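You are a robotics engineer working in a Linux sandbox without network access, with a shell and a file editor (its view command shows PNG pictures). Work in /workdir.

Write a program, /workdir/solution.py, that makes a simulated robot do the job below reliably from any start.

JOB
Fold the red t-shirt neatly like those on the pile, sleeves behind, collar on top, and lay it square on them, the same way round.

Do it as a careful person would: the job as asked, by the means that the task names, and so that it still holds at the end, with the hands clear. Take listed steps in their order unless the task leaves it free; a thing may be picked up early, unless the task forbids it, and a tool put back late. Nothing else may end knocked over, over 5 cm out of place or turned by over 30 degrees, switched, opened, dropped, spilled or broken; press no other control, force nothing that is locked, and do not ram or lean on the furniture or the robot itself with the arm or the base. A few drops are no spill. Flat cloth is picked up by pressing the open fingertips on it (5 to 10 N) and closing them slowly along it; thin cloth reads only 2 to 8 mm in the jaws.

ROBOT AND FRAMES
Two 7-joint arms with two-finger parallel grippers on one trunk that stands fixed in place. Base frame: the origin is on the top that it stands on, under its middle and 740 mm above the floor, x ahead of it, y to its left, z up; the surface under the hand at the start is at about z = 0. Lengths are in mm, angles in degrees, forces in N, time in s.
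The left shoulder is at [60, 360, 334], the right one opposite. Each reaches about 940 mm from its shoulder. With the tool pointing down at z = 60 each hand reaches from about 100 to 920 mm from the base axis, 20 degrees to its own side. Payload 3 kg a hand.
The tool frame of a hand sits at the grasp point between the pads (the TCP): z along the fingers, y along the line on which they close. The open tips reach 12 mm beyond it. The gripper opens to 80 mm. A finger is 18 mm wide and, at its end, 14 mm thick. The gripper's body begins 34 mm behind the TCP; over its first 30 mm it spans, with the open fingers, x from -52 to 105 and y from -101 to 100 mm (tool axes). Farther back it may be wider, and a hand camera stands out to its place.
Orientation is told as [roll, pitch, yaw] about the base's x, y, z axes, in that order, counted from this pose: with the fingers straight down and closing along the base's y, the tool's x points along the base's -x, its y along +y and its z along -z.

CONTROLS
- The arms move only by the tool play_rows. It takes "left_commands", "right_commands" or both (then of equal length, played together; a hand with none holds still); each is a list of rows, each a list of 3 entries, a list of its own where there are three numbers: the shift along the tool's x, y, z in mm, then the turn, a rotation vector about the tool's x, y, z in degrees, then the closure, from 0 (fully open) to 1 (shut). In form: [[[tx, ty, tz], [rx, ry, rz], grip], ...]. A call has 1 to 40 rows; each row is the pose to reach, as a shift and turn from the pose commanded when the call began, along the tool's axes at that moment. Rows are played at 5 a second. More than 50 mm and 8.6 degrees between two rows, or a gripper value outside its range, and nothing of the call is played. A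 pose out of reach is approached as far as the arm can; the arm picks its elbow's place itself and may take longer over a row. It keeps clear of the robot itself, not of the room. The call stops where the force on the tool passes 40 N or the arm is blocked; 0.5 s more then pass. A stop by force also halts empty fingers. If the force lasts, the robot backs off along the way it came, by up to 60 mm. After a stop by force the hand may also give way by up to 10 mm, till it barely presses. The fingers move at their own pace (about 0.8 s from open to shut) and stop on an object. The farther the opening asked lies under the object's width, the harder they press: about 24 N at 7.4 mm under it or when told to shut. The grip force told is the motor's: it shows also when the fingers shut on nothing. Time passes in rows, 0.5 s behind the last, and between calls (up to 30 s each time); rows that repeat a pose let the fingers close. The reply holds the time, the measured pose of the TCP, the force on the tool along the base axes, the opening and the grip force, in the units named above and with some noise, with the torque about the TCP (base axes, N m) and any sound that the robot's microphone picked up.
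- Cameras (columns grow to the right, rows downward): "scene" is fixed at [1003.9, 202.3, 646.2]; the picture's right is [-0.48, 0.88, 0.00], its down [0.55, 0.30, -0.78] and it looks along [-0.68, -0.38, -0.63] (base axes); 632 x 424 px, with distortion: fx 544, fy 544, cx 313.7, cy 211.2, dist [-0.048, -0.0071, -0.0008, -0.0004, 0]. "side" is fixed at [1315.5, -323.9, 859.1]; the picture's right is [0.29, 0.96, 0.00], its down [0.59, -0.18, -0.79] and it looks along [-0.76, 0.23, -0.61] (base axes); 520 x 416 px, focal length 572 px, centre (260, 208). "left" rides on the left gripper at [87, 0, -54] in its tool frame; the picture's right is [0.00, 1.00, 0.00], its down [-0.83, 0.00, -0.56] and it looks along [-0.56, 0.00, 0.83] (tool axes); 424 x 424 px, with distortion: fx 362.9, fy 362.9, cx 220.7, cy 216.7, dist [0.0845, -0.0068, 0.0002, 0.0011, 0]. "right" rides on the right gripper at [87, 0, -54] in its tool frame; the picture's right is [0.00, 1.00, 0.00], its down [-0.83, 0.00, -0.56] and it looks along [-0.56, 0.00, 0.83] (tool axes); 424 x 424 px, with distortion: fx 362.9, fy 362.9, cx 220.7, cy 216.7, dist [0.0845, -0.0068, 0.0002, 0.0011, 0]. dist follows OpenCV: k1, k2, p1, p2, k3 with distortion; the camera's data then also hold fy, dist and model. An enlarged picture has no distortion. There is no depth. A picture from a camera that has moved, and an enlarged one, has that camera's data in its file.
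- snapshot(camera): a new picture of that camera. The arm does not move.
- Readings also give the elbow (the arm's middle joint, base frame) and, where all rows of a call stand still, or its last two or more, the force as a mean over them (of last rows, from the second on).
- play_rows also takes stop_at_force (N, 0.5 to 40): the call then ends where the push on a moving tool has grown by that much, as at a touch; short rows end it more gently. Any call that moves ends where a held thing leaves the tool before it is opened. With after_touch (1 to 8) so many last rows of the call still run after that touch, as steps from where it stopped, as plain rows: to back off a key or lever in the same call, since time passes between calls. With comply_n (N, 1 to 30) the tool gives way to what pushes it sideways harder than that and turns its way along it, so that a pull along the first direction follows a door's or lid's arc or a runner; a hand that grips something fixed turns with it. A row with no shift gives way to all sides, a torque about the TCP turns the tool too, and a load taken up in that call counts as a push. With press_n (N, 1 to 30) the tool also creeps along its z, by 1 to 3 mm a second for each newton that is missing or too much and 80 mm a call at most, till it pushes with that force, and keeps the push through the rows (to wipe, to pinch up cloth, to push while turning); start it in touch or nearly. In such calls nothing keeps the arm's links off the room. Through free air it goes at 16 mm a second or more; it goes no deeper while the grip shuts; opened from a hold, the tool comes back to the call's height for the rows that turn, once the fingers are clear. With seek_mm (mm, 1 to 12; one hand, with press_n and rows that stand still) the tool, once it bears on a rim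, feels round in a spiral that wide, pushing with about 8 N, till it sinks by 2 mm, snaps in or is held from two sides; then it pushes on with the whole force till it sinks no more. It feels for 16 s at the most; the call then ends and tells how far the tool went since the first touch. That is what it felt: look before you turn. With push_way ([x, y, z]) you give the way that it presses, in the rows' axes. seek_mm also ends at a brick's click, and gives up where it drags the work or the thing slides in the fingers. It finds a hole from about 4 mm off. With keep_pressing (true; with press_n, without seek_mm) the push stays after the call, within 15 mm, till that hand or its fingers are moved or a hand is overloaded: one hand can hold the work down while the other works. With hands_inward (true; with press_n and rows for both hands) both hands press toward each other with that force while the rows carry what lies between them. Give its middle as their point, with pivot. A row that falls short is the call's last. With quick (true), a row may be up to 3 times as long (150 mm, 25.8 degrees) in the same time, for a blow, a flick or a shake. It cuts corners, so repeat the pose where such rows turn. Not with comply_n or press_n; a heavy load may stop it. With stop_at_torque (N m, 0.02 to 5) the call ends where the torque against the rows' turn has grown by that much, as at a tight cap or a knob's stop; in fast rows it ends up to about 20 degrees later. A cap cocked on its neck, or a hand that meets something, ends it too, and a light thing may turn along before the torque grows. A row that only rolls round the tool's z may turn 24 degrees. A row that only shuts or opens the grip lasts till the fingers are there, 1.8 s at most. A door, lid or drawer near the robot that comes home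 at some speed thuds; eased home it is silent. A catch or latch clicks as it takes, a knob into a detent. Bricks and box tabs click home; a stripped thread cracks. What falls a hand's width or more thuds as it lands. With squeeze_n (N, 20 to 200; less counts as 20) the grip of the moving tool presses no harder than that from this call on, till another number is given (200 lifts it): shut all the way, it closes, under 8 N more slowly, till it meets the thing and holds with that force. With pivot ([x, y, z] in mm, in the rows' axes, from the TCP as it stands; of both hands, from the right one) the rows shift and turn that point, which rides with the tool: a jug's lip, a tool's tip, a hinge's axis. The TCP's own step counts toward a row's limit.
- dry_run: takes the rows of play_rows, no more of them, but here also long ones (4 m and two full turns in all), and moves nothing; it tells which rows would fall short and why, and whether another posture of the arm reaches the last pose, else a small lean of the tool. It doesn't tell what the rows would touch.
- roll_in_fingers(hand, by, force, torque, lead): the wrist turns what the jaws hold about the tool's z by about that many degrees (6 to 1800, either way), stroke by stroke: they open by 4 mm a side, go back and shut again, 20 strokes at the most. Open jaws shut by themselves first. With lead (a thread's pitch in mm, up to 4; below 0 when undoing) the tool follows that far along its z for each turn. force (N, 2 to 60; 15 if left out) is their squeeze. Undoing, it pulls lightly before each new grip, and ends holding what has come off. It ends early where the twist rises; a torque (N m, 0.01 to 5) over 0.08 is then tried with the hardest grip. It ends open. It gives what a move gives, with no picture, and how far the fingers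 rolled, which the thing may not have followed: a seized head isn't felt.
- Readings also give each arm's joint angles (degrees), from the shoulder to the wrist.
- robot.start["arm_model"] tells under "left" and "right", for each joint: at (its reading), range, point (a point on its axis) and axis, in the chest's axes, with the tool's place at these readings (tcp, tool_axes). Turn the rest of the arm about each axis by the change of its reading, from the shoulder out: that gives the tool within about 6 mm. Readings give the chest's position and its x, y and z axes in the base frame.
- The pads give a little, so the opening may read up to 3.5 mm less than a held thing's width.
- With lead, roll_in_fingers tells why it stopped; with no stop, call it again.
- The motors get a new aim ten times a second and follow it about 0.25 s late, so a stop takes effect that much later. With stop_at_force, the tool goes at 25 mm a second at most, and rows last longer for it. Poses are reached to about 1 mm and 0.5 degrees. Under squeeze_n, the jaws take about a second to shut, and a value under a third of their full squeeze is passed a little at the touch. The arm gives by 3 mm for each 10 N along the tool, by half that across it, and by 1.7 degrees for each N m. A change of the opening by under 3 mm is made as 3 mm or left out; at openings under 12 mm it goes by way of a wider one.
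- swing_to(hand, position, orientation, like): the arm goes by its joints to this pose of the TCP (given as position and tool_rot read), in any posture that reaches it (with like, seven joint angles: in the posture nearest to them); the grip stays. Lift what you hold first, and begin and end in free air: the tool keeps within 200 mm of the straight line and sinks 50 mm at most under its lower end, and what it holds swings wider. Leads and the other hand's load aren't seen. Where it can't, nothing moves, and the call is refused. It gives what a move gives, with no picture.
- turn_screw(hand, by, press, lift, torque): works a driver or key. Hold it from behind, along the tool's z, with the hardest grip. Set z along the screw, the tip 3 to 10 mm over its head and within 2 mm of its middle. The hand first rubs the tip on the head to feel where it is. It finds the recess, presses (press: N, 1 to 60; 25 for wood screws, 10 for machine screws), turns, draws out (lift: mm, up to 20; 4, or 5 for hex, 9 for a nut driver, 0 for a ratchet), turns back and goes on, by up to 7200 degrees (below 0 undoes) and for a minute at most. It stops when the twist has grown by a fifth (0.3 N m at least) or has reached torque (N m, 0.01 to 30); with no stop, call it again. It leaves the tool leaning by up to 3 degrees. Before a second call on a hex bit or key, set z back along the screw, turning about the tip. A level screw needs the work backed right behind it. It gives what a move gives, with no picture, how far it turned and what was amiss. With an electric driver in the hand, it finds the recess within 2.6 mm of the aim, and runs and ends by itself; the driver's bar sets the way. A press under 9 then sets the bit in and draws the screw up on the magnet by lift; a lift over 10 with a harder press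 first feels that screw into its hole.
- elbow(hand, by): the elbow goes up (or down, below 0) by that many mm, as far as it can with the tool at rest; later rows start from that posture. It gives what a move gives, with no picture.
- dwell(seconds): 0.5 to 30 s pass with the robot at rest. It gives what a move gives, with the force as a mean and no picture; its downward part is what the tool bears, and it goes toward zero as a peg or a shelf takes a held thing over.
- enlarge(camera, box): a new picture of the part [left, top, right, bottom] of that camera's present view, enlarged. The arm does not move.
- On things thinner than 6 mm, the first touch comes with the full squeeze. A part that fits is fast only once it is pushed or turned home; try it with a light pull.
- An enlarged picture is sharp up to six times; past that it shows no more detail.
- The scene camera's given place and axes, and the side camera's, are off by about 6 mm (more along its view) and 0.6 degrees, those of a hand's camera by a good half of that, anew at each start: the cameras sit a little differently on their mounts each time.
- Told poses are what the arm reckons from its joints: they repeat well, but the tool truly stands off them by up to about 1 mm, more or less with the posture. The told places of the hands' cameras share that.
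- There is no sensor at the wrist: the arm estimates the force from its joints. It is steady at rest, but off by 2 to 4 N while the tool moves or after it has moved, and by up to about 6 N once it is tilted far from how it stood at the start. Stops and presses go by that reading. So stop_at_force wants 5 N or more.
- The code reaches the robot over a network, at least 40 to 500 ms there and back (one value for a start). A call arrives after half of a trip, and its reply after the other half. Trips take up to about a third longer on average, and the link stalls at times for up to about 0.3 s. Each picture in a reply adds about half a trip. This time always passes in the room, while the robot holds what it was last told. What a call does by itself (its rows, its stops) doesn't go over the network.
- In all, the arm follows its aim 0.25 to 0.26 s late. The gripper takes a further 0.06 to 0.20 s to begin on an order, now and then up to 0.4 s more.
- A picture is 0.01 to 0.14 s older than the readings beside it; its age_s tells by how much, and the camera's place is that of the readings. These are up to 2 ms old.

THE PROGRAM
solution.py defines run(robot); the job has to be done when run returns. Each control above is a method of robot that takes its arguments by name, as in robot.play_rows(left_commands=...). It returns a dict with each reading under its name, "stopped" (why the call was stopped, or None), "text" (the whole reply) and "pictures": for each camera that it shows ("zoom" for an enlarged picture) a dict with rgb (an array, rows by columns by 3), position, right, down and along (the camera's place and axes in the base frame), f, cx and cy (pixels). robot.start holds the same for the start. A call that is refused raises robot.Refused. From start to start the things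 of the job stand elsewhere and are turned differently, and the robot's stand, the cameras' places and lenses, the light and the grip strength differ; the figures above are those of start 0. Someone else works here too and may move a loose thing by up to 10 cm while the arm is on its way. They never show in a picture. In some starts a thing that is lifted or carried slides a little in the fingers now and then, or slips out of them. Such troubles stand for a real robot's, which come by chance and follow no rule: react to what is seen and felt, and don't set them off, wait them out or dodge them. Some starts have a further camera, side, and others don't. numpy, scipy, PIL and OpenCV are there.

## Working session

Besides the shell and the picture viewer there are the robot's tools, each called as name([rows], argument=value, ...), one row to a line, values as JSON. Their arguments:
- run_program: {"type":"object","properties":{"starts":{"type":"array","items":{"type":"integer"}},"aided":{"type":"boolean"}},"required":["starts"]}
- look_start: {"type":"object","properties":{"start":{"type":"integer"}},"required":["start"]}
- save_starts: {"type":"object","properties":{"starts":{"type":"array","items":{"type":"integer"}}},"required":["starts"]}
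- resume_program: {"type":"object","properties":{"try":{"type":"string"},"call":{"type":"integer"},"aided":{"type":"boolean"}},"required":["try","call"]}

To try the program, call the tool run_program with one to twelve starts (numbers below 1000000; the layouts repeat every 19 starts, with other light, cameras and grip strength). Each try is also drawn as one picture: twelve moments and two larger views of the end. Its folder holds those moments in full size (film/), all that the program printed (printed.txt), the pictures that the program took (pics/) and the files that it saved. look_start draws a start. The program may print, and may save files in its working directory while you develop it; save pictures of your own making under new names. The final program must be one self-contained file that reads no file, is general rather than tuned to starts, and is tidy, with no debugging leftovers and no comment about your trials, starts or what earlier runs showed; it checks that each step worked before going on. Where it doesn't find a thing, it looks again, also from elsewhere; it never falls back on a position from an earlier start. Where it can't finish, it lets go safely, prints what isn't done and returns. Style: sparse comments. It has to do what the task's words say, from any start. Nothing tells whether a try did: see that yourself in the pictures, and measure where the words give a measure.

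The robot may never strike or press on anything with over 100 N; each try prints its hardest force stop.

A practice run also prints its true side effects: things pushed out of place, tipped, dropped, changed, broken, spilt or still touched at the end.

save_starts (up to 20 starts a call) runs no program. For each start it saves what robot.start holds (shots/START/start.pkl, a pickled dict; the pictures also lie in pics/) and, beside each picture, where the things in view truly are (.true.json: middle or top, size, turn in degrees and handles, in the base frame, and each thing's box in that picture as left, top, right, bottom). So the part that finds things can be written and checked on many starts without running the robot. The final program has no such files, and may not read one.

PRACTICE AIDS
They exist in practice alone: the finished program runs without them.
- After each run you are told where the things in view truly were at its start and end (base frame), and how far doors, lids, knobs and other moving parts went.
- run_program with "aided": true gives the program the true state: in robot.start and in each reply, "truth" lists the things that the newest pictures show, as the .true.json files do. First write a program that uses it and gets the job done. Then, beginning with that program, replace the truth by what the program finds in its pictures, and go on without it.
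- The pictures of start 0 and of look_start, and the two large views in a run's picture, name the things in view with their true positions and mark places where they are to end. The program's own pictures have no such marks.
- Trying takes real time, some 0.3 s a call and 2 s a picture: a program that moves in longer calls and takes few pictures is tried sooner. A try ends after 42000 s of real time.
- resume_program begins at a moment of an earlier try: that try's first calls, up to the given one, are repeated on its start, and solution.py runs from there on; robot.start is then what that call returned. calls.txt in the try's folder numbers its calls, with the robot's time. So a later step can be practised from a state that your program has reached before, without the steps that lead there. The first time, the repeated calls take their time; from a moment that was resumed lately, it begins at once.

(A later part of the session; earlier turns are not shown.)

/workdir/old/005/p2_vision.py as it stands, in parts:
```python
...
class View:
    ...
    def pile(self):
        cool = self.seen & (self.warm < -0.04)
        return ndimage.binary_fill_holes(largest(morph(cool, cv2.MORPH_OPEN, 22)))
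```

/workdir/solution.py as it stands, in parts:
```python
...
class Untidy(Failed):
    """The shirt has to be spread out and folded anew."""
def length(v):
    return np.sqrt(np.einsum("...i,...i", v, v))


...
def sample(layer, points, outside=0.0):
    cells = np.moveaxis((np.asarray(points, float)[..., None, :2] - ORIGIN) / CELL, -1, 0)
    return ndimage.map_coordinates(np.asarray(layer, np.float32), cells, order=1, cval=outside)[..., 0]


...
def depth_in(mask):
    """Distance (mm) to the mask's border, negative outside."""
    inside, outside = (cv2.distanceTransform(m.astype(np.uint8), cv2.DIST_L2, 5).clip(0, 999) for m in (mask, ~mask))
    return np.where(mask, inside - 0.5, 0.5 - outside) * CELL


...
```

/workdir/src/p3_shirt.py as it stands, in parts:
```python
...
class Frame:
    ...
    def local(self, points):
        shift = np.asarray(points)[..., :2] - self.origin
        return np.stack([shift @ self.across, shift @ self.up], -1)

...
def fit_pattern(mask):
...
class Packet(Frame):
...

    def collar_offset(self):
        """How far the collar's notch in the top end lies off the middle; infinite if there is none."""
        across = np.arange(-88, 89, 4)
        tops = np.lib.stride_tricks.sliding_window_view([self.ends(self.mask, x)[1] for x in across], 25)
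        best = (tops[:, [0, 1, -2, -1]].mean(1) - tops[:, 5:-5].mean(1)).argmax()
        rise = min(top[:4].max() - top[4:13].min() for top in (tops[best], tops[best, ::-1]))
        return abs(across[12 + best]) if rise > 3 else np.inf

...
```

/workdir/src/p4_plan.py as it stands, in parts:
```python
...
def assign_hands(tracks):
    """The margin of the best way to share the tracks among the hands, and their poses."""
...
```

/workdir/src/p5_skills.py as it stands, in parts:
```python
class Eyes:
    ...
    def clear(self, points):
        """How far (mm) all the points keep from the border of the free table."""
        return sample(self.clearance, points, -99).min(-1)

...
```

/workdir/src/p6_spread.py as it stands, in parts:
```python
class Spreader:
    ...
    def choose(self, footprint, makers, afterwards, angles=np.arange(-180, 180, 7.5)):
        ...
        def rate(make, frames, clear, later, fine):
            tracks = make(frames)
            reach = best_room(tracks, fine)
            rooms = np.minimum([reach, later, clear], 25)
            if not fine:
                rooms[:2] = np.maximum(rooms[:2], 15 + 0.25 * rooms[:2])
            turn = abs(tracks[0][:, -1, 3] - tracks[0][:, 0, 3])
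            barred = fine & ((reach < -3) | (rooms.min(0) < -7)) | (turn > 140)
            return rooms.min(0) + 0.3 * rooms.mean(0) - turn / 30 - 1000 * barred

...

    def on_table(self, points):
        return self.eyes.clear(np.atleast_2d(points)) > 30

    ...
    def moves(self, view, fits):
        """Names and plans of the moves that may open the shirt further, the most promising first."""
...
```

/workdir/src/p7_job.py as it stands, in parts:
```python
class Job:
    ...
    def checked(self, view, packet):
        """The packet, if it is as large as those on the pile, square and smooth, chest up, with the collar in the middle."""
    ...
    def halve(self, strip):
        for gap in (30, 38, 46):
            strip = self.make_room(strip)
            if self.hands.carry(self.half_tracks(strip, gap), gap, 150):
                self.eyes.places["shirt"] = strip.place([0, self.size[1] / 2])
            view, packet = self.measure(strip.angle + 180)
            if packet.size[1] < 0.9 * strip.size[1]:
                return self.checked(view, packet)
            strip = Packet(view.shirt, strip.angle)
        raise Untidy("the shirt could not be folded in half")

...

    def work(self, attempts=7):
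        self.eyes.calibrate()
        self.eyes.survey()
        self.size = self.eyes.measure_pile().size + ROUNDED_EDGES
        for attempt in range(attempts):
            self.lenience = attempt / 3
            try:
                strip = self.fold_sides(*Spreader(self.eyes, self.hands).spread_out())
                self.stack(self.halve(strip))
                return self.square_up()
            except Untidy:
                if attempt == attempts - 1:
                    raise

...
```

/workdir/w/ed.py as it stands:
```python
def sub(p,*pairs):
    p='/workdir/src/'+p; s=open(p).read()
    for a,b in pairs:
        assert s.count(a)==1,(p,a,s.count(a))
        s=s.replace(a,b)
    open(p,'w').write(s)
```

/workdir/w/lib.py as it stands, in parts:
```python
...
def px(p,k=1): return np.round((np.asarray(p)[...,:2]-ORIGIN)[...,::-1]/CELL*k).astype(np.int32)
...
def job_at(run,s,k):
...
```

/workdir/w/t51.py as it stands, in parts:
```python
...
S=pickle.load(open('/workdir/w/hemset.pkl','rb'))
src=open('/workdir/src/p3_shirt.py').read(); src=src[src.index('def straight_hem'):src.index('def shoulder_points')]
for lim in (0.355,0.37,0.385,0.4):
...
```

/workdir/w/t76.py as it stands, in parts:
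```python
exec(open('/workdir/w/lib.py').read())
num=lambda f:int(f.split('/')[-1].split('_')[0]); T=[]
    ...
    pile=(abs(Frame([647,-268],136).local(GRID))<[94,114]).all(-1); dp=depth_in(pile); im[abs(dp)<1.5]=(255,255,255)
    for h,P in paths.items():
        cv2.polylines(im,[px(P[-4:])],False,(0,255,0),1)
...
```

```bash
cd /workdir && cat > /tmp/e.py <<'E'
import sys; sys.path.insert(0,'/workdir/w')
from ed import sub
sub('p3_shirt.py',
('''    def collar_offset(self):''','''    def corner_gap(self):
        """How far the cloth falls short of the rectangle's emptiest corner."""
        return -sample(depth_in(self.mask), self.corners).min()

    def distance(self, points):
        return length(np.maximum(abs(self.local(points) - [0, self.size[1] / 2]) - self.size / 2, 0))

    def collar_offset(self):'''))
sub('p6_spread.py',
('''            rooms = np.minimum([reach, later, clear], 25)
''','''            landing = np.concatenate([np.linspace(t[:, -3], t[:, -1], 5) for t in tracks])
            rooms = np.minimum([reach, later, np.minimum(clear, self.eyes.pile.distance(landing).min(0) - 34)], 25)
'''))
sub('p7_job.py',
('''            self.checked(view, packet)
            middle = pile.middle + 2''','''            if self.checked(view, packet).corner_gap() > 29 + 3 * self.lenience:
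                raise Untidy("a corner of the folded shirt is not square")
            middle = pile.middle + 2'''),
('attempts=7','attempts=11'),('attempt / 3','attempt / 5'))
E
python3 /tmp/e.py && python3 - <<'E'
s=open('/workdir/w/t76.py').read()
s=s.replace("    for h,P in paths.items():","    cv2.polylines(im,[px(j.eyes.pile.corners)],True,(255,0,255),1)\n    for h,P in paths.items():")
open('/workdir/w/t76.py','w').write(s)
E
python3 w/t76.py
```

```text
192 ends left finger deepest in pile -372 lowest z 9
   left [[208.0, 8.0, 48.0, -60.0, 0.0, 0.0, 0.0], [155.0, -22.0, 21.0, -60.0, 0.0, 0.0, 0.0], [142.0, -30.0, 21.0, -60.0, 0.0, 0.0, 0.0]] clear [157. 104.  92.]
192 ends right finger deepest in pile -112 lowest z 7
192 ends right body deepest in pile -110 lowest z 29
   right [[422.0, -361.0, 48.0, 120.0, 0.0, 0.0, 0.0], [369.0, -392.0, 21.0, 120.0, -11.0, 0.0, 0.0], [355.0, -400.0, 21.0, 120.0, -14.0, 0.0, 0.0]] clear [-7.  7. 11.]
173 ends right finger deepest in pile -133 lowest z 7
173 ends right body deepest in pile -125 lowest z 33
   right [[376.0, -364.0, 48.0, -68.0, 4.0, -5.0, 0.0], [320.0, -388.0, 21.0, -60.0, 22.0, 0.0, 0.0], [305.0, -394.0, 21.0, -56.0, 22.0, 0.0, 0.0]] clear [24. 47. 53.]
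173 ends left finger deepest in pile -383 lowest z 8
   left [[212.0, 32.0, 48.0, -67.0, 0.0, 0.0, 0.0], [155.0, 9.0, 21.0, -64.0, 2.0, 0.0, 0.0], [140.0, 3.0, 21.0, -56.0, 6.0, 0.0, 0.0]] clear [162. 102.  86.]
```

View /workdir/w/a.jpg

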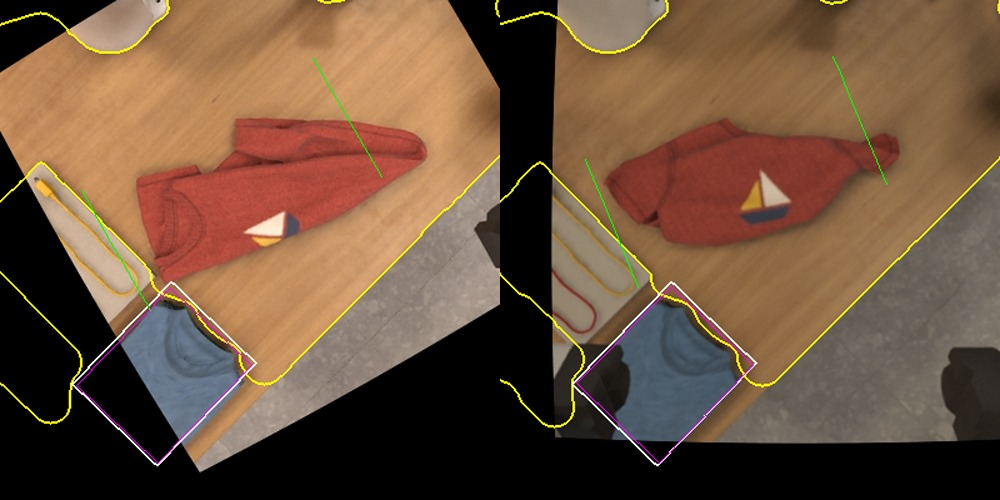

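```bash
cd /workdir && cat > /tmp/e.py <<'E'
import sys; sys.path.insert(0,'/workdir/w')
from ed import sub
sub('p6_spread.py',
('''            landing = np.concatenate([np.linspace(t[:, -3], t[:, -1], 5) for t in tracks])
            rooms = np.minimum([reach, later, np.minimum(clear, self.eyes.pile.distance(landing).min(0) - 34)], 25)
''','''            rooms = np.minimum([reach, later, np.minimum(clear, self.landing_room(tracks))], 25)
'''),
('''    def on_table(self, points):''','''    def landing_room(self, tracks):
        """Margin (mm) of the fingers to the pile and to other things while they set the cloth down."""
        low = np.concatenate([np.linspace(t[:, -3], t[:, -1], 5, axis=1) for t in tracks], 1)
        return np.minimum(self.eyes.clear(low) - 20, self.eyes.pile.distance(low).min(1) - 32)

    def on_table(self, points):'''))
E
python3 /tmp/e.py && python3 w/t76.py; nproc; ls runs | grep -E '^02[5-9]' | tr '\n' ' '; ls runs/027_start116 | head -50; cat w/t24.py
```

```text
192 ends left finger deepest in pile -417 lowest z 7
192 ends left body deepest in pile -370 lowest z 33
   left [[176.0, 40.0, 48.0, -60.0, 1.0, 0.0, 0.0], [123.0, 10.0, 21.0, -54.0, 22.0, 0.0, 0.0], [110.0, 2.0, 21.0, -48.0, 22.0, 0.0, 0.0]] clear [131.  72.  57.]
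192 ends right finger deepest in pile -101 lowest z 7
192 ends right body deepest in pile -96 lowest z 33
   right [[390.0, -329.0, 48.0, -60.0, 2.0, -2.0, 0.0], [337.0, -360.0, 21.0, -60.0, 22.0, 0.0, 0.0], [323.0, -368.0, 21.0, -57.0, 22.0, 0.0, 0.0]] clear [36. 52. 56.]
173 ends right finger deepest in pile -27 lowest z 9
   right [[559.0, -141.0, 48.0, -45.0, 0.0, 0.0, 0.0], [602.0, -98.0, 21.0, -45.0, 0.0, 0.0, 0.0], [613.0, -87.0, 21.0, -45.0, 0.0, 0.0, 0.0]] clear [47. 45. 29.]
173 ends left finger deepest in pile -450 lowest z 7
173 ends left body deepest in pile -352 lowest z 29
   left [[255.0, 163.0, 48.0, -225.0, -14.0, -0.0, 0.0], [298.0, 206.0, 21.0, -225.0, -14.0, 0.0, 0.0], [309.0, 217.0, 21.0, -225.0, -14.0, 0.0, 0.0]] clear [107.  47.  31.]
2
025_start57 025_start58 025_start62 025_start64 025_start65 025_start66 025_start67 025_start74 025_start75 025_start78 025_start86 025_start89 026_start101 026_start105 026_start106 026_start107 026_start109 026_start113 026_start94 026_start95 026_start96 026_start97 026_start98 026_start99 027_start114 027_start115 027_start116 027_start117 027_start118 027_start121 027_start122 027_start123 027_start124 027_start127 027_start129 027_start132 028_start101 028_start115 028_start118 028_start121 028_start122 028_start123 028_start124 028_start127 028_start129 028_start62 028_start98 028_start99 029_start101 029_start115 029_start118 029_start121 029_start122 029_start123 029_start124 029_start127 029_start129 029_start62 029_start98 029_start99 calls.txt
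film.png
full.jsonl
log.txt
o01.pkl
o02.pkl
o03.pkl
o04.pkl
o05.pkl
o06.pkl
o07.pkl
o08.pkl
o09.pkl
o10.pkl
o11.pkl
o12.pkl
o13.pkl
o14.pkl
o15.pkl
o16.pkl
o17.pkl
o18.pkl
o19.pkl
o20.pkl
o21.pkl
o22.pkl
o23.pkl
o24.pkl
o25.pkl
o26.pkl
o27.pkl
o28.pkl
o29.pkl
o30.pkl
o31.pkl
o32.pkl
o33.pkl
printed.txt
s27_packet_scene.jpg
s27_packet_side.jpg
s31_packet_side.jpg
s32_packet_side.jpg
s33_packet_side.jpg
solution.py
v01_survey.jpg
v02_survey.jpg
v03_survey.jpg
v04_pile.jpg
v05_hang.jpg
v06_hang.jpg
exec(open('/workdir/w/lib.py').read())
import time
T=[]; run=sys.argv[1]
for a in sys.argv[2:]:
    if '/' in a: run,a=a.split('/')
    s,k=map(int,a.split(':'))
    j,v,o=job_at(run,s,k); fits=fit_pattern(v.shirt); t=time.time(); L=[]
    orig=j.sp.lay_flat
    def lf(points,stretch,flip,short):
        p=orig(points,stretch,flip,short); L.append(f"{'F'*int(flip)}{short}{'+' if p else '-'}"); return p
    j.sp.lay_flat=lf
    name,(tr,mid)=next(m for m in j.sp.moves(v,fits) if m[1])
    def show(tr):
        m,paths=assign_hands(tr); return round(m),{h[0]:p[[0,-2],:4].round().astype(int).tolist() for h,p in paths.items()}
    print(a,'flat',lies_flat(v.shirt,fits[0]),'up',v.face_up(),round(wrap(fits[0].angle)),round(fits[0].score,2),' '.join(L),name,*show(tr),round(time.time()-t))
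    im=np.ascontiguousarray(v.rgb[:,:,::-1]); im[(j.eyes.clearance<0)]//=2; im[(j.eyes.clearance>0)&~v.seen]=60
    for q in tr: cv2.polylines(im,[px(q)],False,(255,255,255),1); cv2.circle(im,tuple(map(int,px(q[0]))),5,(255,255,255),2); cv2.circle(im,tuple(map(int,px(q[-2]))),5,(0,255,0),2)
    if 0:
        P=np.array([q[-2,:2] for q in tr]); body=P.mean(0)+5*(tr[0][-2]-tr[0][-1])[:2]
        P=facing_out(P,length(GRID-body)<30); L.clear(); p=lf(P,0,False,0) or lf(P,0,False,25) or lf(P,0,False,50)
        print('     then',L,p and show(p[0]))
        for q in (p[0] if p else []): cv2.polylines(im,[px(q)],False,(255,255,0),1)
    im=im[50:500,150:700].copy(); cv2.putText(im,a+name,(5,20),0,.7,(255,255,255),2); T.append(cv2.resize(im,None,fx=.8,fy=.8))
tile(T,4)
```

```bash
cd /workdir && cat > w/t77.py <<'E'
import os; os.environ['OMP_NUM_THREADS']='1'; os.environ['OPENBLAS_NUM_THREADS']='1'
exec(open('/workdir/w/lib.py').read())
cv2.setNumThreads(1)
cases=[]
for d in sorted(glob.glob('/workdir/runs/02[679]_start*')):
    run,s=d.split('/')[-1].split('_start')
    for f in sorted(glob.glob(d+'/v*.jpg')):
        m=re.match(r'v(\d+)_(\w+)',f.split('/')[-1])
        if m[2] in('hang','ends','corners','shoulders','hem','swap'): cases.append((run,int(s),int(m[1]),m[2]))
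cases=[c for i,c in enumerate(cases) if c[1]%19 in(2,10,18) or i%3==0]
print(len(cases),flush=True)
def one(c):
    run,s,k,nm=c; out=[]
    try:
        j,v,o=job_at(run,s,k)
    except Exception as e: return None
    fits=fit_pattern(v.shirt); real=j.sp.landing_room
    for new in (0,1):
        j.sp.landing_room=real if new else (lambda t:99)
        m=next((m for m in j.sp.moves(v,fits) if m[1]),None)
        if m is None: out.append(('none',0,0,0)); continue
        tr=m[1][0]; L=float(real([t[None] for t in tr])[0]); rn=float(length(tr[0][-5 if len(tr)==2 else -4,:2]-tr[0][-2,:2]))
        out.append((m[0],round(L),round(rn),round(assign_hands(tr)[0])))
        if not new and L>25: out.append(out[0]); break
    print(run,s,k,'cramped' if s%19 in(2,10,18) else '',out,'CHANGED'*(out[0][0]!=out[1][0] or abs(out[0][2]-out[1][2])>10),flush=True)
import multiprocessing as mp
with mp.Pool(2) as p: p.map(one,cases,1)
E
timeout 560 python3 w/t77.py > w/t77.txt 2>&1; wc -l w/t77.txt; head -1 w/t77.txt; grep CHANGED w/t77.txt; tail -5 w/t77.txt
```

```text
167 w/t77.txt
166
029 62 11  [('hem', 131, 477, 26), ('hem', 131, 477, 26)] 
029 99 6  [('hang', 95, 530, 38), ('hang', 95, 530, 38)] 
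029 98 8  [('hem', 105, 477, 17), ('hem', 105, 477, 17)] 
029 99 12  [('hem', 133, 477, 25), ('hem', 133, 477, 25)] 
029 99 9  [('corners', 41, 465, 21), ('corners', 41, 465, 21)] 
```

```bash
cd /workdir && python3 - <<'E'
import re,ast
n=0
for l in open('/workdir/w/t77.txt').readlines()[1:]:
    o=ast.literal_eval(l[l.index('['):l.rindex(']')+1])
    if o[0]!=o[1] or o[0][1]<5: print(l.strip()); n+=1
print(n)
E
```

```text
026 105 8 cramped [('shoulders', 16, 460, 15), ('shoulders', 15, 460, 15)]
026 94 7 cramped [('ends', -2, 365, 12), ('ends', 10, 365, 3)]
026 94 10 cramped [('shoulders', -5, 460, 1), ('shoulders', 24, 460, 5)]
026 94 11 cramped [('corners', 1, 465, 3), ('corners', 1, 465, 3)]
026 94 13 cramped [('ends', -9, 305, 14), ('ends', 14, 305, 10)]
026 94 14 cramped [('shoulders', -5, 460, 1), ('shoulders', 27, 460, 8)]
026 97 7 cramped [('ends', -30, 365, 1), ('ends', 1, 365, 1)]
027 116 8 cramped [('ends', -20, 365, 15), ('ends', 12, 365, 2)]
027 116 16 cramped [('shoulders', 7, 460, 13), ('shoulders', 21, 460, 11)]
027 124 7 cramped [('ends', -10, 365, 13), ('ends', 18, 365, 6)]
027 124 8 cramped [('shoulders', 12, 460, 15), ('shoulders', 13, 460, 11)]
027 124 19 cramped [('ends', -7, 365, 11), ('ends', 4, 365, 7)]
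027 127 8  [('shoulders', 19, 460, 21), ('shoulders', 61, 460, 18)]
027 132 20 cramped [('ends', -28, 365, 17), ('ends', 2, 365, 7)]
029 124 7 cramped [('ends', -4, 365, 10), ('ends', 7, 365, 6)]
029 124 13 cramped [('shoulders', 6, 460, 14), ('shoulders', 21, 460, 10)]
029 124 9 cramped [('shoulders', 10, 460, 17), ('shoulders', 22, 460, 16)]
17
```

```bash
cd /workdir && ls runs/032_start173 | head; head -c 1500 runs/032_start173/calls.txt; echo; grep -h -i "stop" runs/032_start173/calls.txt | head -20; cat runs/032_start173/printed.txt
```

```text
calls.txt
film
film.png
pics
printed.txt
solution.py
1 5.1 s play_rows
2 5.5 s snapshot
3 6.3 s snapshot
4 11.2 s play_rows
5 11.5 s snapshot
6 12.1 s snapshot
7 15.6 s play_rows
8 15.9 s snapshot
9 19.9 s play_rows
10 20.2 s snapshot
11 23.3 s play_rows
12 23.6 s snapshot
13 26.4 s play_rows
14 26.8 s snapshot
15 30.5 s play_rows
16 30.8 s snapshot
17 36.5 s play_rows
18 38.5 s play_rows
19 40.3 s play_rows
20 42.4 s play_rows
21 45.6 s play_rows
22 47.3 s play_rows
23 51.9 s play_rows
24 54.7 s play_rows
25 58.7 s play_rows
26 59.1 s snapshot
27 65.3 s play_rows
28 67.3 s play_rows
29 69.1 s play_rows
30 70.5 s play_rows
31 72.6 s play_rows
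32 76.2 s play_rows
33 77.8 s play_rows
34 83.2 s play_rows
35 86.0 s play_rows
36 91.4 s play_rows
37 91.7 s snapshot
38 100.4 s play_rows
39 102.4 s play_rows
40 104.2 s play_rows
41 105.6 s play_rows
42 107.6 s play_rows
43 111.0 s play_rows
44 112.8 s play_rows
45 117.0 s play_rows
46 119.8 s play_rows
47 123.8 s play_rows
48 124.1 s snapshot
49 133.5 s play_rows
50 135.5 s play_rows
51 137.9 s play_rows
52 139.3 s play_rows
53 141.3 s play_rows
54 145.4 s play_rows
55 147.2 s play_rows
56 152.9 s play_rows
57 155.7 s play_rows
58 157.5 s play_rows
59 159.9 s swing_to
60 164.3 s play_rows
61 164.6 s snapshot
62 171.6 s play_rows
63 173.6 s play_rows
64 176.4 s play_rows
65 177.8 s play_rows
66 179.9 s play_rows
67 187.7 s play_rows
68 190.6 s play_rows
69 194.8 s play_rows
70 195.2 s snapshot
71 196.8 s elbow
72 198.6 s play_rows
73 198.9 s snapshot
74 201.0 s elbow
75 206.7 s play_row
Not done: the red shirt does not lie neatly folded on the pile (the folded shirt is not square).
```

```bash
cd /workdir && sed -n 1,60p src/dbg.py; head -c 1800 runs/027_start116/full.jsonl
```

```text
import os, pickle, json, time, sys, traceback
T0 = time.time()
LOG = open('log.txt', 'a')
SEQ = [0]
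def tru(r, name='red t'):
    t = [t for t in r.get('truth', []) if name in t['name']]
    return t[0] if t else None
def log(*a):
    print(*a, file=LOG, flush=True)
def ri(v):
    return None if v is None else np.round(np.array(v, float)).astype(int).tolist()
class Spy:
    def __init__(self, robot):
        self.r, self.start, self.Refused, self.n, self.last, self.clock = robot, robot.start, robot.Refused, 0, robot.start, 0
        if 'left_elbow' not in self.start: self.start = robot.dwell(seconds=0.5)
    def __getattr__(self, name):
        def call(**kw):
            try:
                r = getattr(self.r, name)(**kw)
            except self.Refused as e:
                log(' !! refused', name, str(e)[:200]); raise
            self.n += 1
            self.last = r
            if name == 'snapshot': self.eye = kw['camera']
            if 'left_position' in r and name not in ('snapshot', 'enlarge'):
                self.clock = r['clock']
                f = sys._getframe(1)
                while f.f_code.co_name in ('play', 'follow', 'lift_elbows'): f = f.f_back
                extra = [l for l in r['text'].split('\n') if not l.startswith(('left_', 'right_', 'clock', 'chest', 'left joints', 'right joints', 'stops so'))]
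                hs = [h for h in HANDS if h + '_commands' in kw or kw.get('hand') == h]
                log(f" #{self.n} {f.f_code.co_name} {'n%d' % len(kw[hs[0] + '_commands']) if name == 'play_rows' else name + str(ri(r[hs[0] + '_elbow']))} R{time.time() - T0:.0f} t{r['clock']}", *[f"{h[0]}{ri(r[h + '_position'][:2])} z{r[h + '_position'][2]} w{r[h + '_grip_width']} F{r[h + '_ft_force'][2]:.0f}" for h in hs], ('!!' if name != 'elbow' else '') + str(extra) if extra else '')
                with open('full.jsonl', 'a') as o: o.write(json.dumps({'n': self.n, **{k: v for k, v in r.items() if k.startswith(('left_', 'right_', 'clock'))}}) + '\n')
            return r
        return call
LAST = {}
def draw(tag, tracks=()):
    view = LAST['view']
    im = cv2.resize(np.ascontiguousarray(view.rgb[:, :, ::-1]), None, fx=2, fy=2)
    px = lambda p: np.round((np.asarray(p)[..., :2] - ORIGIN)[..., ::-1] / CELL * 2).astype(np.int32)
    t = LAST['truth']
    if t:
        for n, q in zip(['H1', 'H2', 'S2', 'S1', 'N'], t['own_corners'] + [t['neck']]):
            cv2.circle(im, tuple(map(int, px(q))), 3, (0, 255, 255), -1)
            cv2.putText(im, n, tuple(map(int, px(q))), 0, 0.7, (0, 255, 255), 2)
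    for q in tracks:
        cv2.polylines(im, [px(q)], False, (255, 255, 255), 1); cv2.circle(im, tuple(map(int, px(q[0]))), 9, (255, 255, 255), 3)
    x, y = px(middle_of(view.shirt if area(view.shirt) > 8000 and 'pile' not in tag else view.seen))
    im = cv2.copyMakeBorder(im, 320, 320, 320, 320, 0)[y:y + 640, x:x + 640]
    if LAST.get('file'): os.remove(LAST['file'])
    LAST['file'] = f'v{SEQ[0]:02d}_{tag}.jpg'
    cv2.imwrite(LAST['file'], im)
BUDGET = [1e9]
SP = []
class Spreader(Spreader):
    def __init__(self, *a):
        super().__init__(*a); SP[:] = [self]
    def lay_flat(self, points, stretch, flip, short):
        t = time.time(); p = super().lay_flat(points, stretch, flip, short)
        log('   lay', 'flip' * int(flip), round(stretch), short, bool(p), f'{time.time() - t:.0f}s')
{"n": 1, "clock": 5.1, "left_position": [402.7, 228.7, 527.2], "left_tool_rot": [-0.3, 34.1, -130.4], "left_ft_force": [-0.3, 0.3, -0.4], "left_ft_torque": [-0.15, -0.23, -0.03], "left_grip_width": 79.9, "left_grip_force": 0.1, "left_joint angles": [26.2, -38.5, 8.6, 131.1, -28.7, 83.6, -94.8], "left_elbow": [-65.0, 408.2, 632.0], "right_position": [403.0, -228.3, 526.4], "right_tool_rot": [0.2, 34.1, 129.9], "right_ft_force": [3.3, -0.1, -1.6], "right_ft_torque": [0.05, 0.08, -0.34], "right_grip_width": 79.9, "right_grip_force": 0.0, "right_joint angles": [23.9, -38.6, 10.2, 131.1, -27.6, 83.1, -95.3], "right_elbow": [-67.9, -400.9, 632.1]}
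{"n": 4, "clock": 10.9, "left_position": [471.1, 266.5, 525.9], "left_tool_rot": [0.2, 34.0, 10.1], "left_ft_force": [-0.2, 2.5, -1.0], "left_ft_torque": [-0.39, 0.08, -0.05], "left_grip_width": 79.9, "left_grip_force": 0.0, "left_joint angles": [-1.6, -1.5, 8.4, 90.1, 11.3, 123.8, 20.3], "left_elbow": [134.0, 349.9, 652.2], "right_position": [471.5, -266.8, 527.0], "right_tool_rot": [0.2, 34.1, -9.9], "right_ft_force": [0.5, 1.4, -1.0], "right_ft_torque": [-0.23, 0.18, 0.02], "right_grip_width": 79.9, "right_grip_force": 0.1, "right_joint angles": [-4.2, -1.5, 10.8, 89.9, 11.6, 123.9, 20.1], "right_elbow": [133.9, -350.0, 652.0]}
{"n": 7, "clock": 15.6, "left_position": [511.5, 224.1, 553.6], "left_tool_rot": [0.3, 34.0, 15.1], "left_ft_force": [-0.4, 1.4, -1.0], "left_ft_torque": [-0.41, 0.4, -0.16], "left_grip_width": 79.9, "left_grip_force": 0.1, "left_joint angles": [0.5, 8.6, 9.9, 73.9, 15.7, 127.9, 32.0], "left_elbow": [186.9, 345.0, 633.9], "right_position": [429.8, -500.0, 259.3], "right_tool_rot": [0.0, 0.1, 25.1], "right_ft_force": [2.3, 0.6, 0.4], "right_ft_torque": [0.04, 0.29, 0.07], "right_grip_width": 79.9, "right_gr
```

```bash
cd /workdir && grep -h '!!' runs/02[5-9]_start*/log.txt | grep -iE 'force|[0-9]+ N' | grep -v tauten | cut -c1-260 | head -70
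```

```text
 #79 pinch n6 R2598 t213.8 l[275, 32] z17.6 w13.2 F3 r[259, -183] z16.7 w12.2 F10 !!['stopped in row 2 (right hand): the force on the tool passed its limit at 52 N (the readings are from after the stop); the commanded pose is now the measured one']
 #50 press n3 R1400 t125.8 r[461, -92] z17.9 w29.5 F4 !!['stopped in row 3 (left hand): the force on the tool passed its limit at 51 N (the readings are from after the stop); the commanded pose is now the measured one']
 #71 press n5 R2226 t185.8 l[191, 98] z15.6 w30.0 F10 r[295, -163] z16.4 w29.9 F4 !!['stopped in row 5 (left hand): the force on the tool passed its limit at 71 N (the readings are from after the stop); the commanded pose is now the measured one']
 #151 press n3 R4677 t389.7 l[329, 204] z17.1 w29.2 F2 !!['stopped in row 1 (left hand): the force on the tool passed its limit at 53 N (the readings are from after the stop); the commanded pose is now the measured one']
 #181 press n5 R5716 t483.3 l[625, -75] z15.1 w27.0 F3 r[326, -180] z16.6 w27.1 F1 !!['stopped in row 5 (right hand): the force on the tool passed its limit at 50 N (the readings are from after the stop); the commanded pose is now the measured one']
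 #187 pinch n6 R5878 t493.6 r[324, -165] z16.3 w3.0 F1 !!['stopped in row 4 (right hand): the force on the tool passed its limit at 51 N (the readings are from after the stop); the commanded pose is now the measured one']
 #39 press n5 R1115 t105.8 l[561, -139] z20.2 w29.3 F2 r[300, -146] z15.5 w30.2 F5 !!['stopped in row 5 (right hand): the force on the tool passed its limit at 49 N (the readings are from after the stop); the commanded pose is now the measured one']
 #78 pinch n6 R2373 t213.7 l[328, 111] z15.7 w6.1 F7 r[257, -159] z16.7 w5.3 F8 !!['stopped in row 3 (left hand): the force on the tool passed its limit at 48 N (the readings are from after the stop); the commanded pose is now the measured one']
 #40 pinch n6 R1144 t101.3 l[528, 143] z15.2 w13.1 F0 r[334, -230] z16.6 w13.1 F2 !!['stopped in row 2 (right hand): the force on the tool passed its limit at 56 N (the readings are from after the stop); the commanded pose is now the measured one']
 #86 press n3 R2714 t217.8 r[254, -135] z17.1 w27.8 F0 !!['stopped in row 3 (right hand): the force on the tool passed its limit at 48 N (the readings are from after the stop); the commanded pose is now the measured one']
 #41 press n3 R1160 t106.1 r[318, -128] z16.0 w30.0 F2 !!['stopped in row 1 (right hand): the force on the tool passed its limit at 48 N (the readings are from after the stop); the commanded pose is now the measured one']
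 #59 press n3 R1867 t148.6 r[378, -210] z14.8 w29.7 F4 !!['stopped in row 3 (right hand): the force on the tool passed its limit at 56 N (the readings are from after the stop); the commanded pose is now the measured one']
 #192 pinch n6 R5887 t517.1 l[627, 12] z16.3 w13.8 F2 r[364, -361] z15.8 w13.5 F5 !!['stopped in row 2 (right hand): the force on the tool passed its limit at 55 N (the readings are from after the stop); the commanded pose is now the measured one']
 #65 press n5 R2215 t183.9 l[346, 186] z16.3 w30.0 F1 r[114, 24] z15.8 w29.6 F1 !!['stopped in row 5 (right hand): the force on the tool passed its limit at 54 N (the readings are from after the stop); the commanded pose is now the measured one']
 #79 press n5 R2551 t222.4 l[118, -99] z16.8 w28.0 F2 r[319, -344] z18.1 w27.6 F0 !!['stopped in row 5 (right hand): the force on the tool passed its limit at 56 N (the readings are from after the stop); the commanded pose is now the measured one']
 #91 press n3 R2879 t254.6 l[295, 120] z14.8 w28.4 F5 !!['stopped in row 3 (left hand): the force on the tool passed its limit at 49 N (the readings are from after the stop); the commanded pose is now the measured one']
 #51 press n5 R1564 t120.9 l[232, 106] z15.5 w30.0 F2 r[357, -283] z18.2 w29.1 F2 !!['stopped in row 5 (left hand): the force on the tool passed its limit at 52 N (the readings are from after the stop); the commanded pose is now the measured one']
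 #179 press n3 R5610 t533.0 r[368, -265] z15.3 w29.7 F6 !!['stopped in row 3 (right hand): the force on the tool passed its limit at 47 N (the readings are from after the stop); the commanded pose is now the measured one']
 #103 press n5 R3338 t297.1 l[103, -41] z17.5 w28.3 F-0 r[287, -298] z16.6 w18.4 F4 !!['stopped in row 5 (left hand): the force on the tool passed its limit at 52 N (the readings are from after the stop); the commanded pose is now the measured one']
 #114 press n5 R3622 t327.3 l[301, 157] z15.6 w27.1 F3 r[547, -28] z18.1 w26.5 F2 !!['stopped in row 5 (left hand): the force on the tool passed its limit at 56 N (the readings are from after the stop); the commanded pose is now the measured one']
 #170 pinch n6 R5588 t487.0 l[234, 146] z16.8 w6.2 F2 r[363, -290] z16.0 w7.8 F8 !!['stopped in row 3 (right hand): the force on the tool passed its limit at 50 N (the readings are from after the stop); the commanded pose is now the measured one']
 #76 press n5 R2375 t213.0 l[218, -11] z15.1 w29.9 F3 r[339, -255] z17.7 w29.5 F3 !!['stopped in row 5 (left hand): the force on the tool passed its limit at 55 N (the readings are from after the stop); the commanded pose is now the measured one']
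 #105 pinch n6 R3064 t278.9 l[560, -94] z14.9 w8.6 F1 r[361, -284] z16.8 w7.6 F3 !!['stopped in row 3 (right hand): the force on the tool passed its limit at 61 N (the readings are from after the stop); the commanded pose is now the measured one']
 #119 press n3 R3530 t333.2 l[215, 98] z17.0 w29.9 F3 !!['stopped in row 3 (left hand): the force on the tool passed its limit at 54 N (the readings are from after the stop); the commanded pose is now the measured one']
 #95 press n5 R2920 t245.8 l[310, 139] z15.1 w27.6 F4 !!['stopped in row 4 (left hand): the force on the tool passed its limit at 52 N (the readings are from after the stop); the commanded pose is now the measured one']
 #69 pinch n6 R2032 t196.3 l[551, -106] z14.8 w19.6 F2 r[299, -216] z17.2 w19.6 F1 !!['stopped in row 1 (right hand): the force on the tool passed its limit at 59 N (the readings are from after the stop); the commanded pose is now the measured one']
 #78 press n5 R2390 t233.4 l[416, -93] z16.6 w30.1 F4 r[159, -1] z15.3 w29.4 F5 !!['stopped in row 5 (right hand): the force on the tool passed its limit at 49 N (the readings are from after the stop); the commanded pose is now the measured one']
 #103 press n5 R2830 t285.7 l[114, -81] z16.8 w27.6 F3 r[314, -305] z16.7 w28.0 F7 !!['stopped in row 5 (right hand): the force on the tool passed its limit at 68 N (the readings are from after the stop); the commanded pose is now the measured one']
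 #104 press n3 R2846 t286.4 l[114, -81] z17.0 w27.6 F2 !!['stopped in row 1 (right hand): the force on the tool passed its limit at 46 N (the readings are from after the stop); the commanded pose is now the measured one']
 #51 pinch n6 R1462 t129.5 l[393, 193] z15.4 w2.9 F6 r[390, -85] z15.3 w2.9 F4 !!['stopped in row 5 (left hand): the force on the tool passed its limit at 48 N (the readings are from after the stop); the commanded pose is now the measured one']
 #64 pinch n6 R1816 t166.4 l[263, 133] z15.9 w20.2 F7 r[261, -148] z17.7 w18.4 F2 !!['stopped in row 1 (right hand): the force on the tool passed its limit at 49 N (the readings are from after the stop); the commanded pose is now the measured one']
 #144 pinch n6 R4786 t409.2 l[528, -69] z15.7 w14.3 F2 r[337, -267] z16.0 w13.8 F8 !!['stopped in row 2 (right hand): the force on the tool passed its limit at 55 N (the readings are from after the stop); the commanded pose is now the measured one']
 #165 press n3 R5586 t464.2 l[344, 168] z15.6 w26.7 F4 !!['stopped in row 1 (left hand): the force on the tool passed its limit at 51 N (the readings are from after the stop); the commanded pose is now the measured one']
 #42 pinch n6 R1036 t110.2 l[269, 133] z16.2 w14.1 F2 r[333, -304] z16.9 w14.5 F12 !!['stopped in row 2 (right hand): the force on the tool passed its limit at 48 N (the readings are from after the stop); the commanded pose is now the measured one']
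 #159 press n3 R5171 t442.9 r[259, -134] z16.4 w29.8 F2 !!['stopped in row 2 (right hand): the force on the tool passed its limit at 51 N (the readings are from after the stop); the commanded pose is now the measured one']
 #75 press n3 R1791 t182.7 l[422, 5] z15.7 w37.1 F5 r[360, -228] z16.3 w37.6 F3 !!['stopped in row 3 (right hand): the force on the tool passed its limit at 60 N (the readings are from after the stop); the commanded pose is now the measured one']
 #152 pinch n6 R4477 t395.4 l[263, 176] z17.2 w11.9 F3 r[268, -110] z15.8 w12.6 F4 !!['stopped in row 2 (left hand): the force on the tool passed its limit at 51 N (the readings are from after the stop); the commanded pose is now the measured one']
 #42 pinch n6 R1101 t114.2 l[207, 90] z16.6 w20.0 F3 r[314, -323] z17.1 w19.6 F4 !!['stopped in row 1 (right hand): the force on the tool passed its limit at 47 N (the readings are from after the stop); the commanded pose is now the measured one']
 #120 press n3 R3251 t319.6 l[162, -32] z15.3 w27.0 F2 !!['stopped in row 3 (right hand): the force on the tool passed its limit at 51 N (the readings are from after the stop); the commanded pose is now the measured one']
 #122 press n5 R3307 t321.8 l[162, -32] z15.7 w27.0 F2 !!['stopped in row 2 (left hand): the force on the tool passed its limit at 64 N (the readings are from after the stop); the commanded pose is now the measured one']
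 #144 pinch n6 R3875 t375.9 l[571, -154] z52.1 w29.4 F1 r[459, -254] z45.5 w29.3 F-1 !!['stopped in row 5 (left hand): the force on the tool passed its limit at 40 N (the readings are from after the stop); the commanded pose is now the measured one']
 #153 pinch n6 R3975 t391.8 l[564, -151] z49.7 w39.2 F5 r[454, -249] z40.0 w39.3 F-1 !!['stopped in row 5 (left hand): the force on the tool passed its limit at 40 N (the readings are from after the stop); the commanded pose is now the measured one']
 #164 press n3 R4178 t410.8 r[451, -247] z16.8 w45.6 F11 !!['the right forearm leant on something, up to 11 N']
 #165 pinch n6 R4210 t411.8 l[556, -146] z23.6 w9.7 F0 r[450, -244] z17.8 w13.0 F4 !!['the right forearm leant on something, up to 6 N', 'stopped in row 3 (left hand): the arm was blocked (arm near the other arm); the commanded pose is now the measured one']
 #41 press n3 R889 t93.3 l[588, 139] z16.0 w29.6 F3 r[166, 6] z15.4 w29.8 F2 !!['stopped in row 1 (right hand): the force on the tool passed its limit at 51 N (the readings are from after the stop); the commanded pose is now the measured one']
 #130 press n3 R4161 t330.1 l[231, 136] z16.2 w30.2 F9 !!['stopped in row 1 (left hand): the force on the tool passed its limit at 52 N (the readings are from after the stop); the commanded pose is now the measured one']
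 #232 press n3 R7841 t590.4 l[328, 187] z17.1 w30.0 F3 r[160, 10] z14.8 w29.8 F3 !!['stopped in row 1 (right hand): the force on the tool passed its limit at 54 N (the readings are from after the stop); the commanded pose is now the measured one']
 #108 press n5 R3685 t334.4 l[347, 164] z17.4 w30.0 F0 r[465, 15] z16.1 w30.0 F2 !!['stopped in row 5 (left hand): the force on the tool passed its limit at 54 N (the readings are from after the stop); the commanded pose is now the measured one']
 #136 press n5 R4793 t430.6 l[304, 209] z16.9 w30.2 F2 r[478, 35] z15.6 w30.0 F2 !!['stopped in row 5 (left hand): the force on the tool passed its limit at 54 N (the readings are from after the stop); the commanded pose is now the measured one']
 #187 press n3 R6800 t569.8 r[306, -288] z18.1 w28.1 F-1 !!['stopped in row 3 (right hand): the force on the tool passed its limit at 51 N (the readings are from after the stop); the commanded pose is now the measured one']
 #39 press n5 R960 t100.3 l[205, 103] z16.5 w29.1 F1 r[460, -270] z18.1 w29.8 F2 !!['stopped in row 5 (left hand): the force on the tool passed its limit at 58 N (the readings are from after the stop); the commanded pose is now the measured one']
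 #79 press n3 R2348 t211.1 l[293, 157] z16.9 w30.1 F0 !!['stopped in row 1 (left hand): the force on the tool passed its limit at 51 N (the readings are from after the stop); the commanded pose is now the measured one']
 #73 press n5 R2225 t203.1 l[289, 121] z16.5 w39.8 F3 r[242, -152] z16.1 w29.6 F8 !!['stopped in row 5 (right hand): the force on the tool passed its limit at 47 N (the readings are from after the stop); the commanded pose is now the measured one']
 #76 press n3 R2033 t201.9 r[240, -148] z17.2 w29.4 F3 !!['stopped in row 1 (right hand): the force on the tool passed its limit at 52 N (the readings are from after the stop); the commanded pose is now the measured one']
 #237 press n5 R8451 t667.5 l[282, 129] z16.4 w30.7 F2 r[189, -128] z17.1 w29.2 F4 !!['stopped in row 5 (left hand): the force on the tool passed its limit at 60 N (the readings are from after the stop); the commanded pose is now the measured one']
 #239 pinch n6 R8474 t669.8 l[282, 129] z15.5 w21.7 F2 r[190, -127] z17.2 w21.3 F3 !!['stopped in row 1 (right hand): the force on the tool passed its limit at 64 N (the readings are from after the stop); the commanded pose is now the measured one']
 #278 pinch n6 R8524 t743.0 l[305, 148] z15.0 w17.5 F11 r[554, -27] z16.5 w18.2 F5 !!['stopped in row 1 (left hand): the force on the tool passed its limit at 49 N (the readings are from after the stop); the commanded pose is now the measured one']
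 #188 press n3 R5558 t505.7 r[545, 87] z14.9 w27.8 F3 !!['stopped in row 1 (left hand): the force on the tool passed its limit at 53 N (the readings are from after the stop); the commanded pose is now the measured one']
 #94 press n3 R3100 t268.2 r[286, -289] z16.9 w28.0 F5 !!['stopped in row 3 (right hand): the force on the tool passed its limit at 55 N (the readings are from after the stop); the commanded pose is now the measured one']
 #160 press n3 R5398 t447.0 r[356, -291] z18.0 w30.0 F2 !!['stopped in row 1 (left hand): the force on the tool passed its limit at 52 N (the readings are from after the stop); the commanded pose is now the measured one']
 #225 press n5 R8252 t674.4 l[426, -230] z15.7 w29.8 F1 r[99, -44] z18.0 w29.0 F1 !!['the right forearm leant on something, up to 30 N', 'stopped in row 5 (right hand): the arm was blocked; the commanded pose is now the measured one']
 #239 press n3 R8527 t712.5 l[301, 192] z17.4 w30.2 F2 r[168, -26] z15.4 w29.8 F2 !!['stopped in row 1 (left hand): the force on the tool passed its limit at 52 N (the readings are from after the stop); the commanded pose is now the measured one']
 #40 press n3 R765 t98.2 l[510, 132] z15.1 w29.8 F0 r[372, -299] z16.1 w29.8 F7 !!['stopped in row 1 (right hand): the force on the tool passed its limit at 53 N (the readings are from after the stop); the commanded pose is now the measured one']
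 #88 press n5 R2025 t247.2 l[305, 128] z16.5 w30.2 F2 r[202, -136] z17.2 w30.0 F1 !!['stopped in row 5 (right hand): the force on the tool passed its limit at 63 N (the readings are from after the stop); the commanded pose is now the measured one']
 #75 press n3 R1735 t202.5 l[257, 130] z15.4 w29.4 F10 r[261, -139] z15.7 w29.8 F8 !!['stopped in row 3 (right hand): the force on the tool passed its limit at 47 N (the readings are from after the stop); the commanded pose is now the measured one']
 #62 press n5 R1639 t180.0 l[525, -225] z16.3 w29.6 F2 r[268, -189] z16.8 w29.2 F3 !!['stopped in row 5 (right hand): the force on the tool passed its limit at 66 N (the readings are from after the stop); the commanded pose is now the measured one']
 #77 press n3 R1940 t217.0 l[167, -115] z15.4 w44.1 F3 r[373, -328] z15.5 w42.9 F3 !!['stopped in row 2 (right hand): the force on the tool passed its limit at 48 N (the readings are from after the stop); the commanded pose is now the measured one']
 #93 press n5 R2337 t279.7 l[295, 128] z16.3 w29.9 F3 r[193, -133] z17.1 w27.9 F2 !!['stopped in row 5 (left hand): the force on the tool passed its limit at 56 N (the readings are from after the stop); the commanded pose is now the measured one']
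 #96 press n5 R2426 t277.9 l[284, 126] z16.8 w29.5 F1 r[178, -141] z17.5 w30.3 F2 !!['stopped in row 5 (left hand): the force on the tool passed its limit at 59 N (the readings are from after the stop); the commanded pose is now the measured one']
 #98 pinch n6 R2482 t280.8 l[290, 122] z15.5 w3.9 F7 r[185, -143] z16.8 w3.8 F11 !!['stopped in row 4 (right hand): the force on the tool passed its limit at 48 N (the readings are from after the stop); the commanded pose is now the measured one']
```

```bash
cd /workdir && grep -E 'leant|struck|bump|ramm|touch' runs/0[12][0-9]_start*/log.txt | grep -v 'stop_at' | sed 's/runs\///; s/\/log.txt//' | cut -c1-250 | tail -50
```

```text
016_start20: #97 press n3 R3190 t235.7 r[299, -79] z16.5 w29.0 F8 !!['the right forearm leant on something, up to 9 N']
026_start97: #164 press n3 R4178 t410.8 r[451, -247] z16.8 w45.6 F11 !!['the right forearm leant on something, up to 11 N']
026_start97: #165 pinch n6 R4210 t411.8 l[556, -146] z23.6 w9.7 F0 r[450, -244] z17.8 w13.0 F4 !!['the right forearm leant on something, up to 6 N', 'stopped in row 3 (left hand): the arm was blocked (arm near the other arm); the commanded pose is no
027_start132: #225 press n5 R8252 t674.4 l[426, -230] z15.7 w29.8 F1 r[99, -44] z18.0 w29.0 F1 !!['the right forearm leant on something, up to 30 N', 'stopped in row 5 (right hand): the arm was blocked; the commanded pose is now the measured one']
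```

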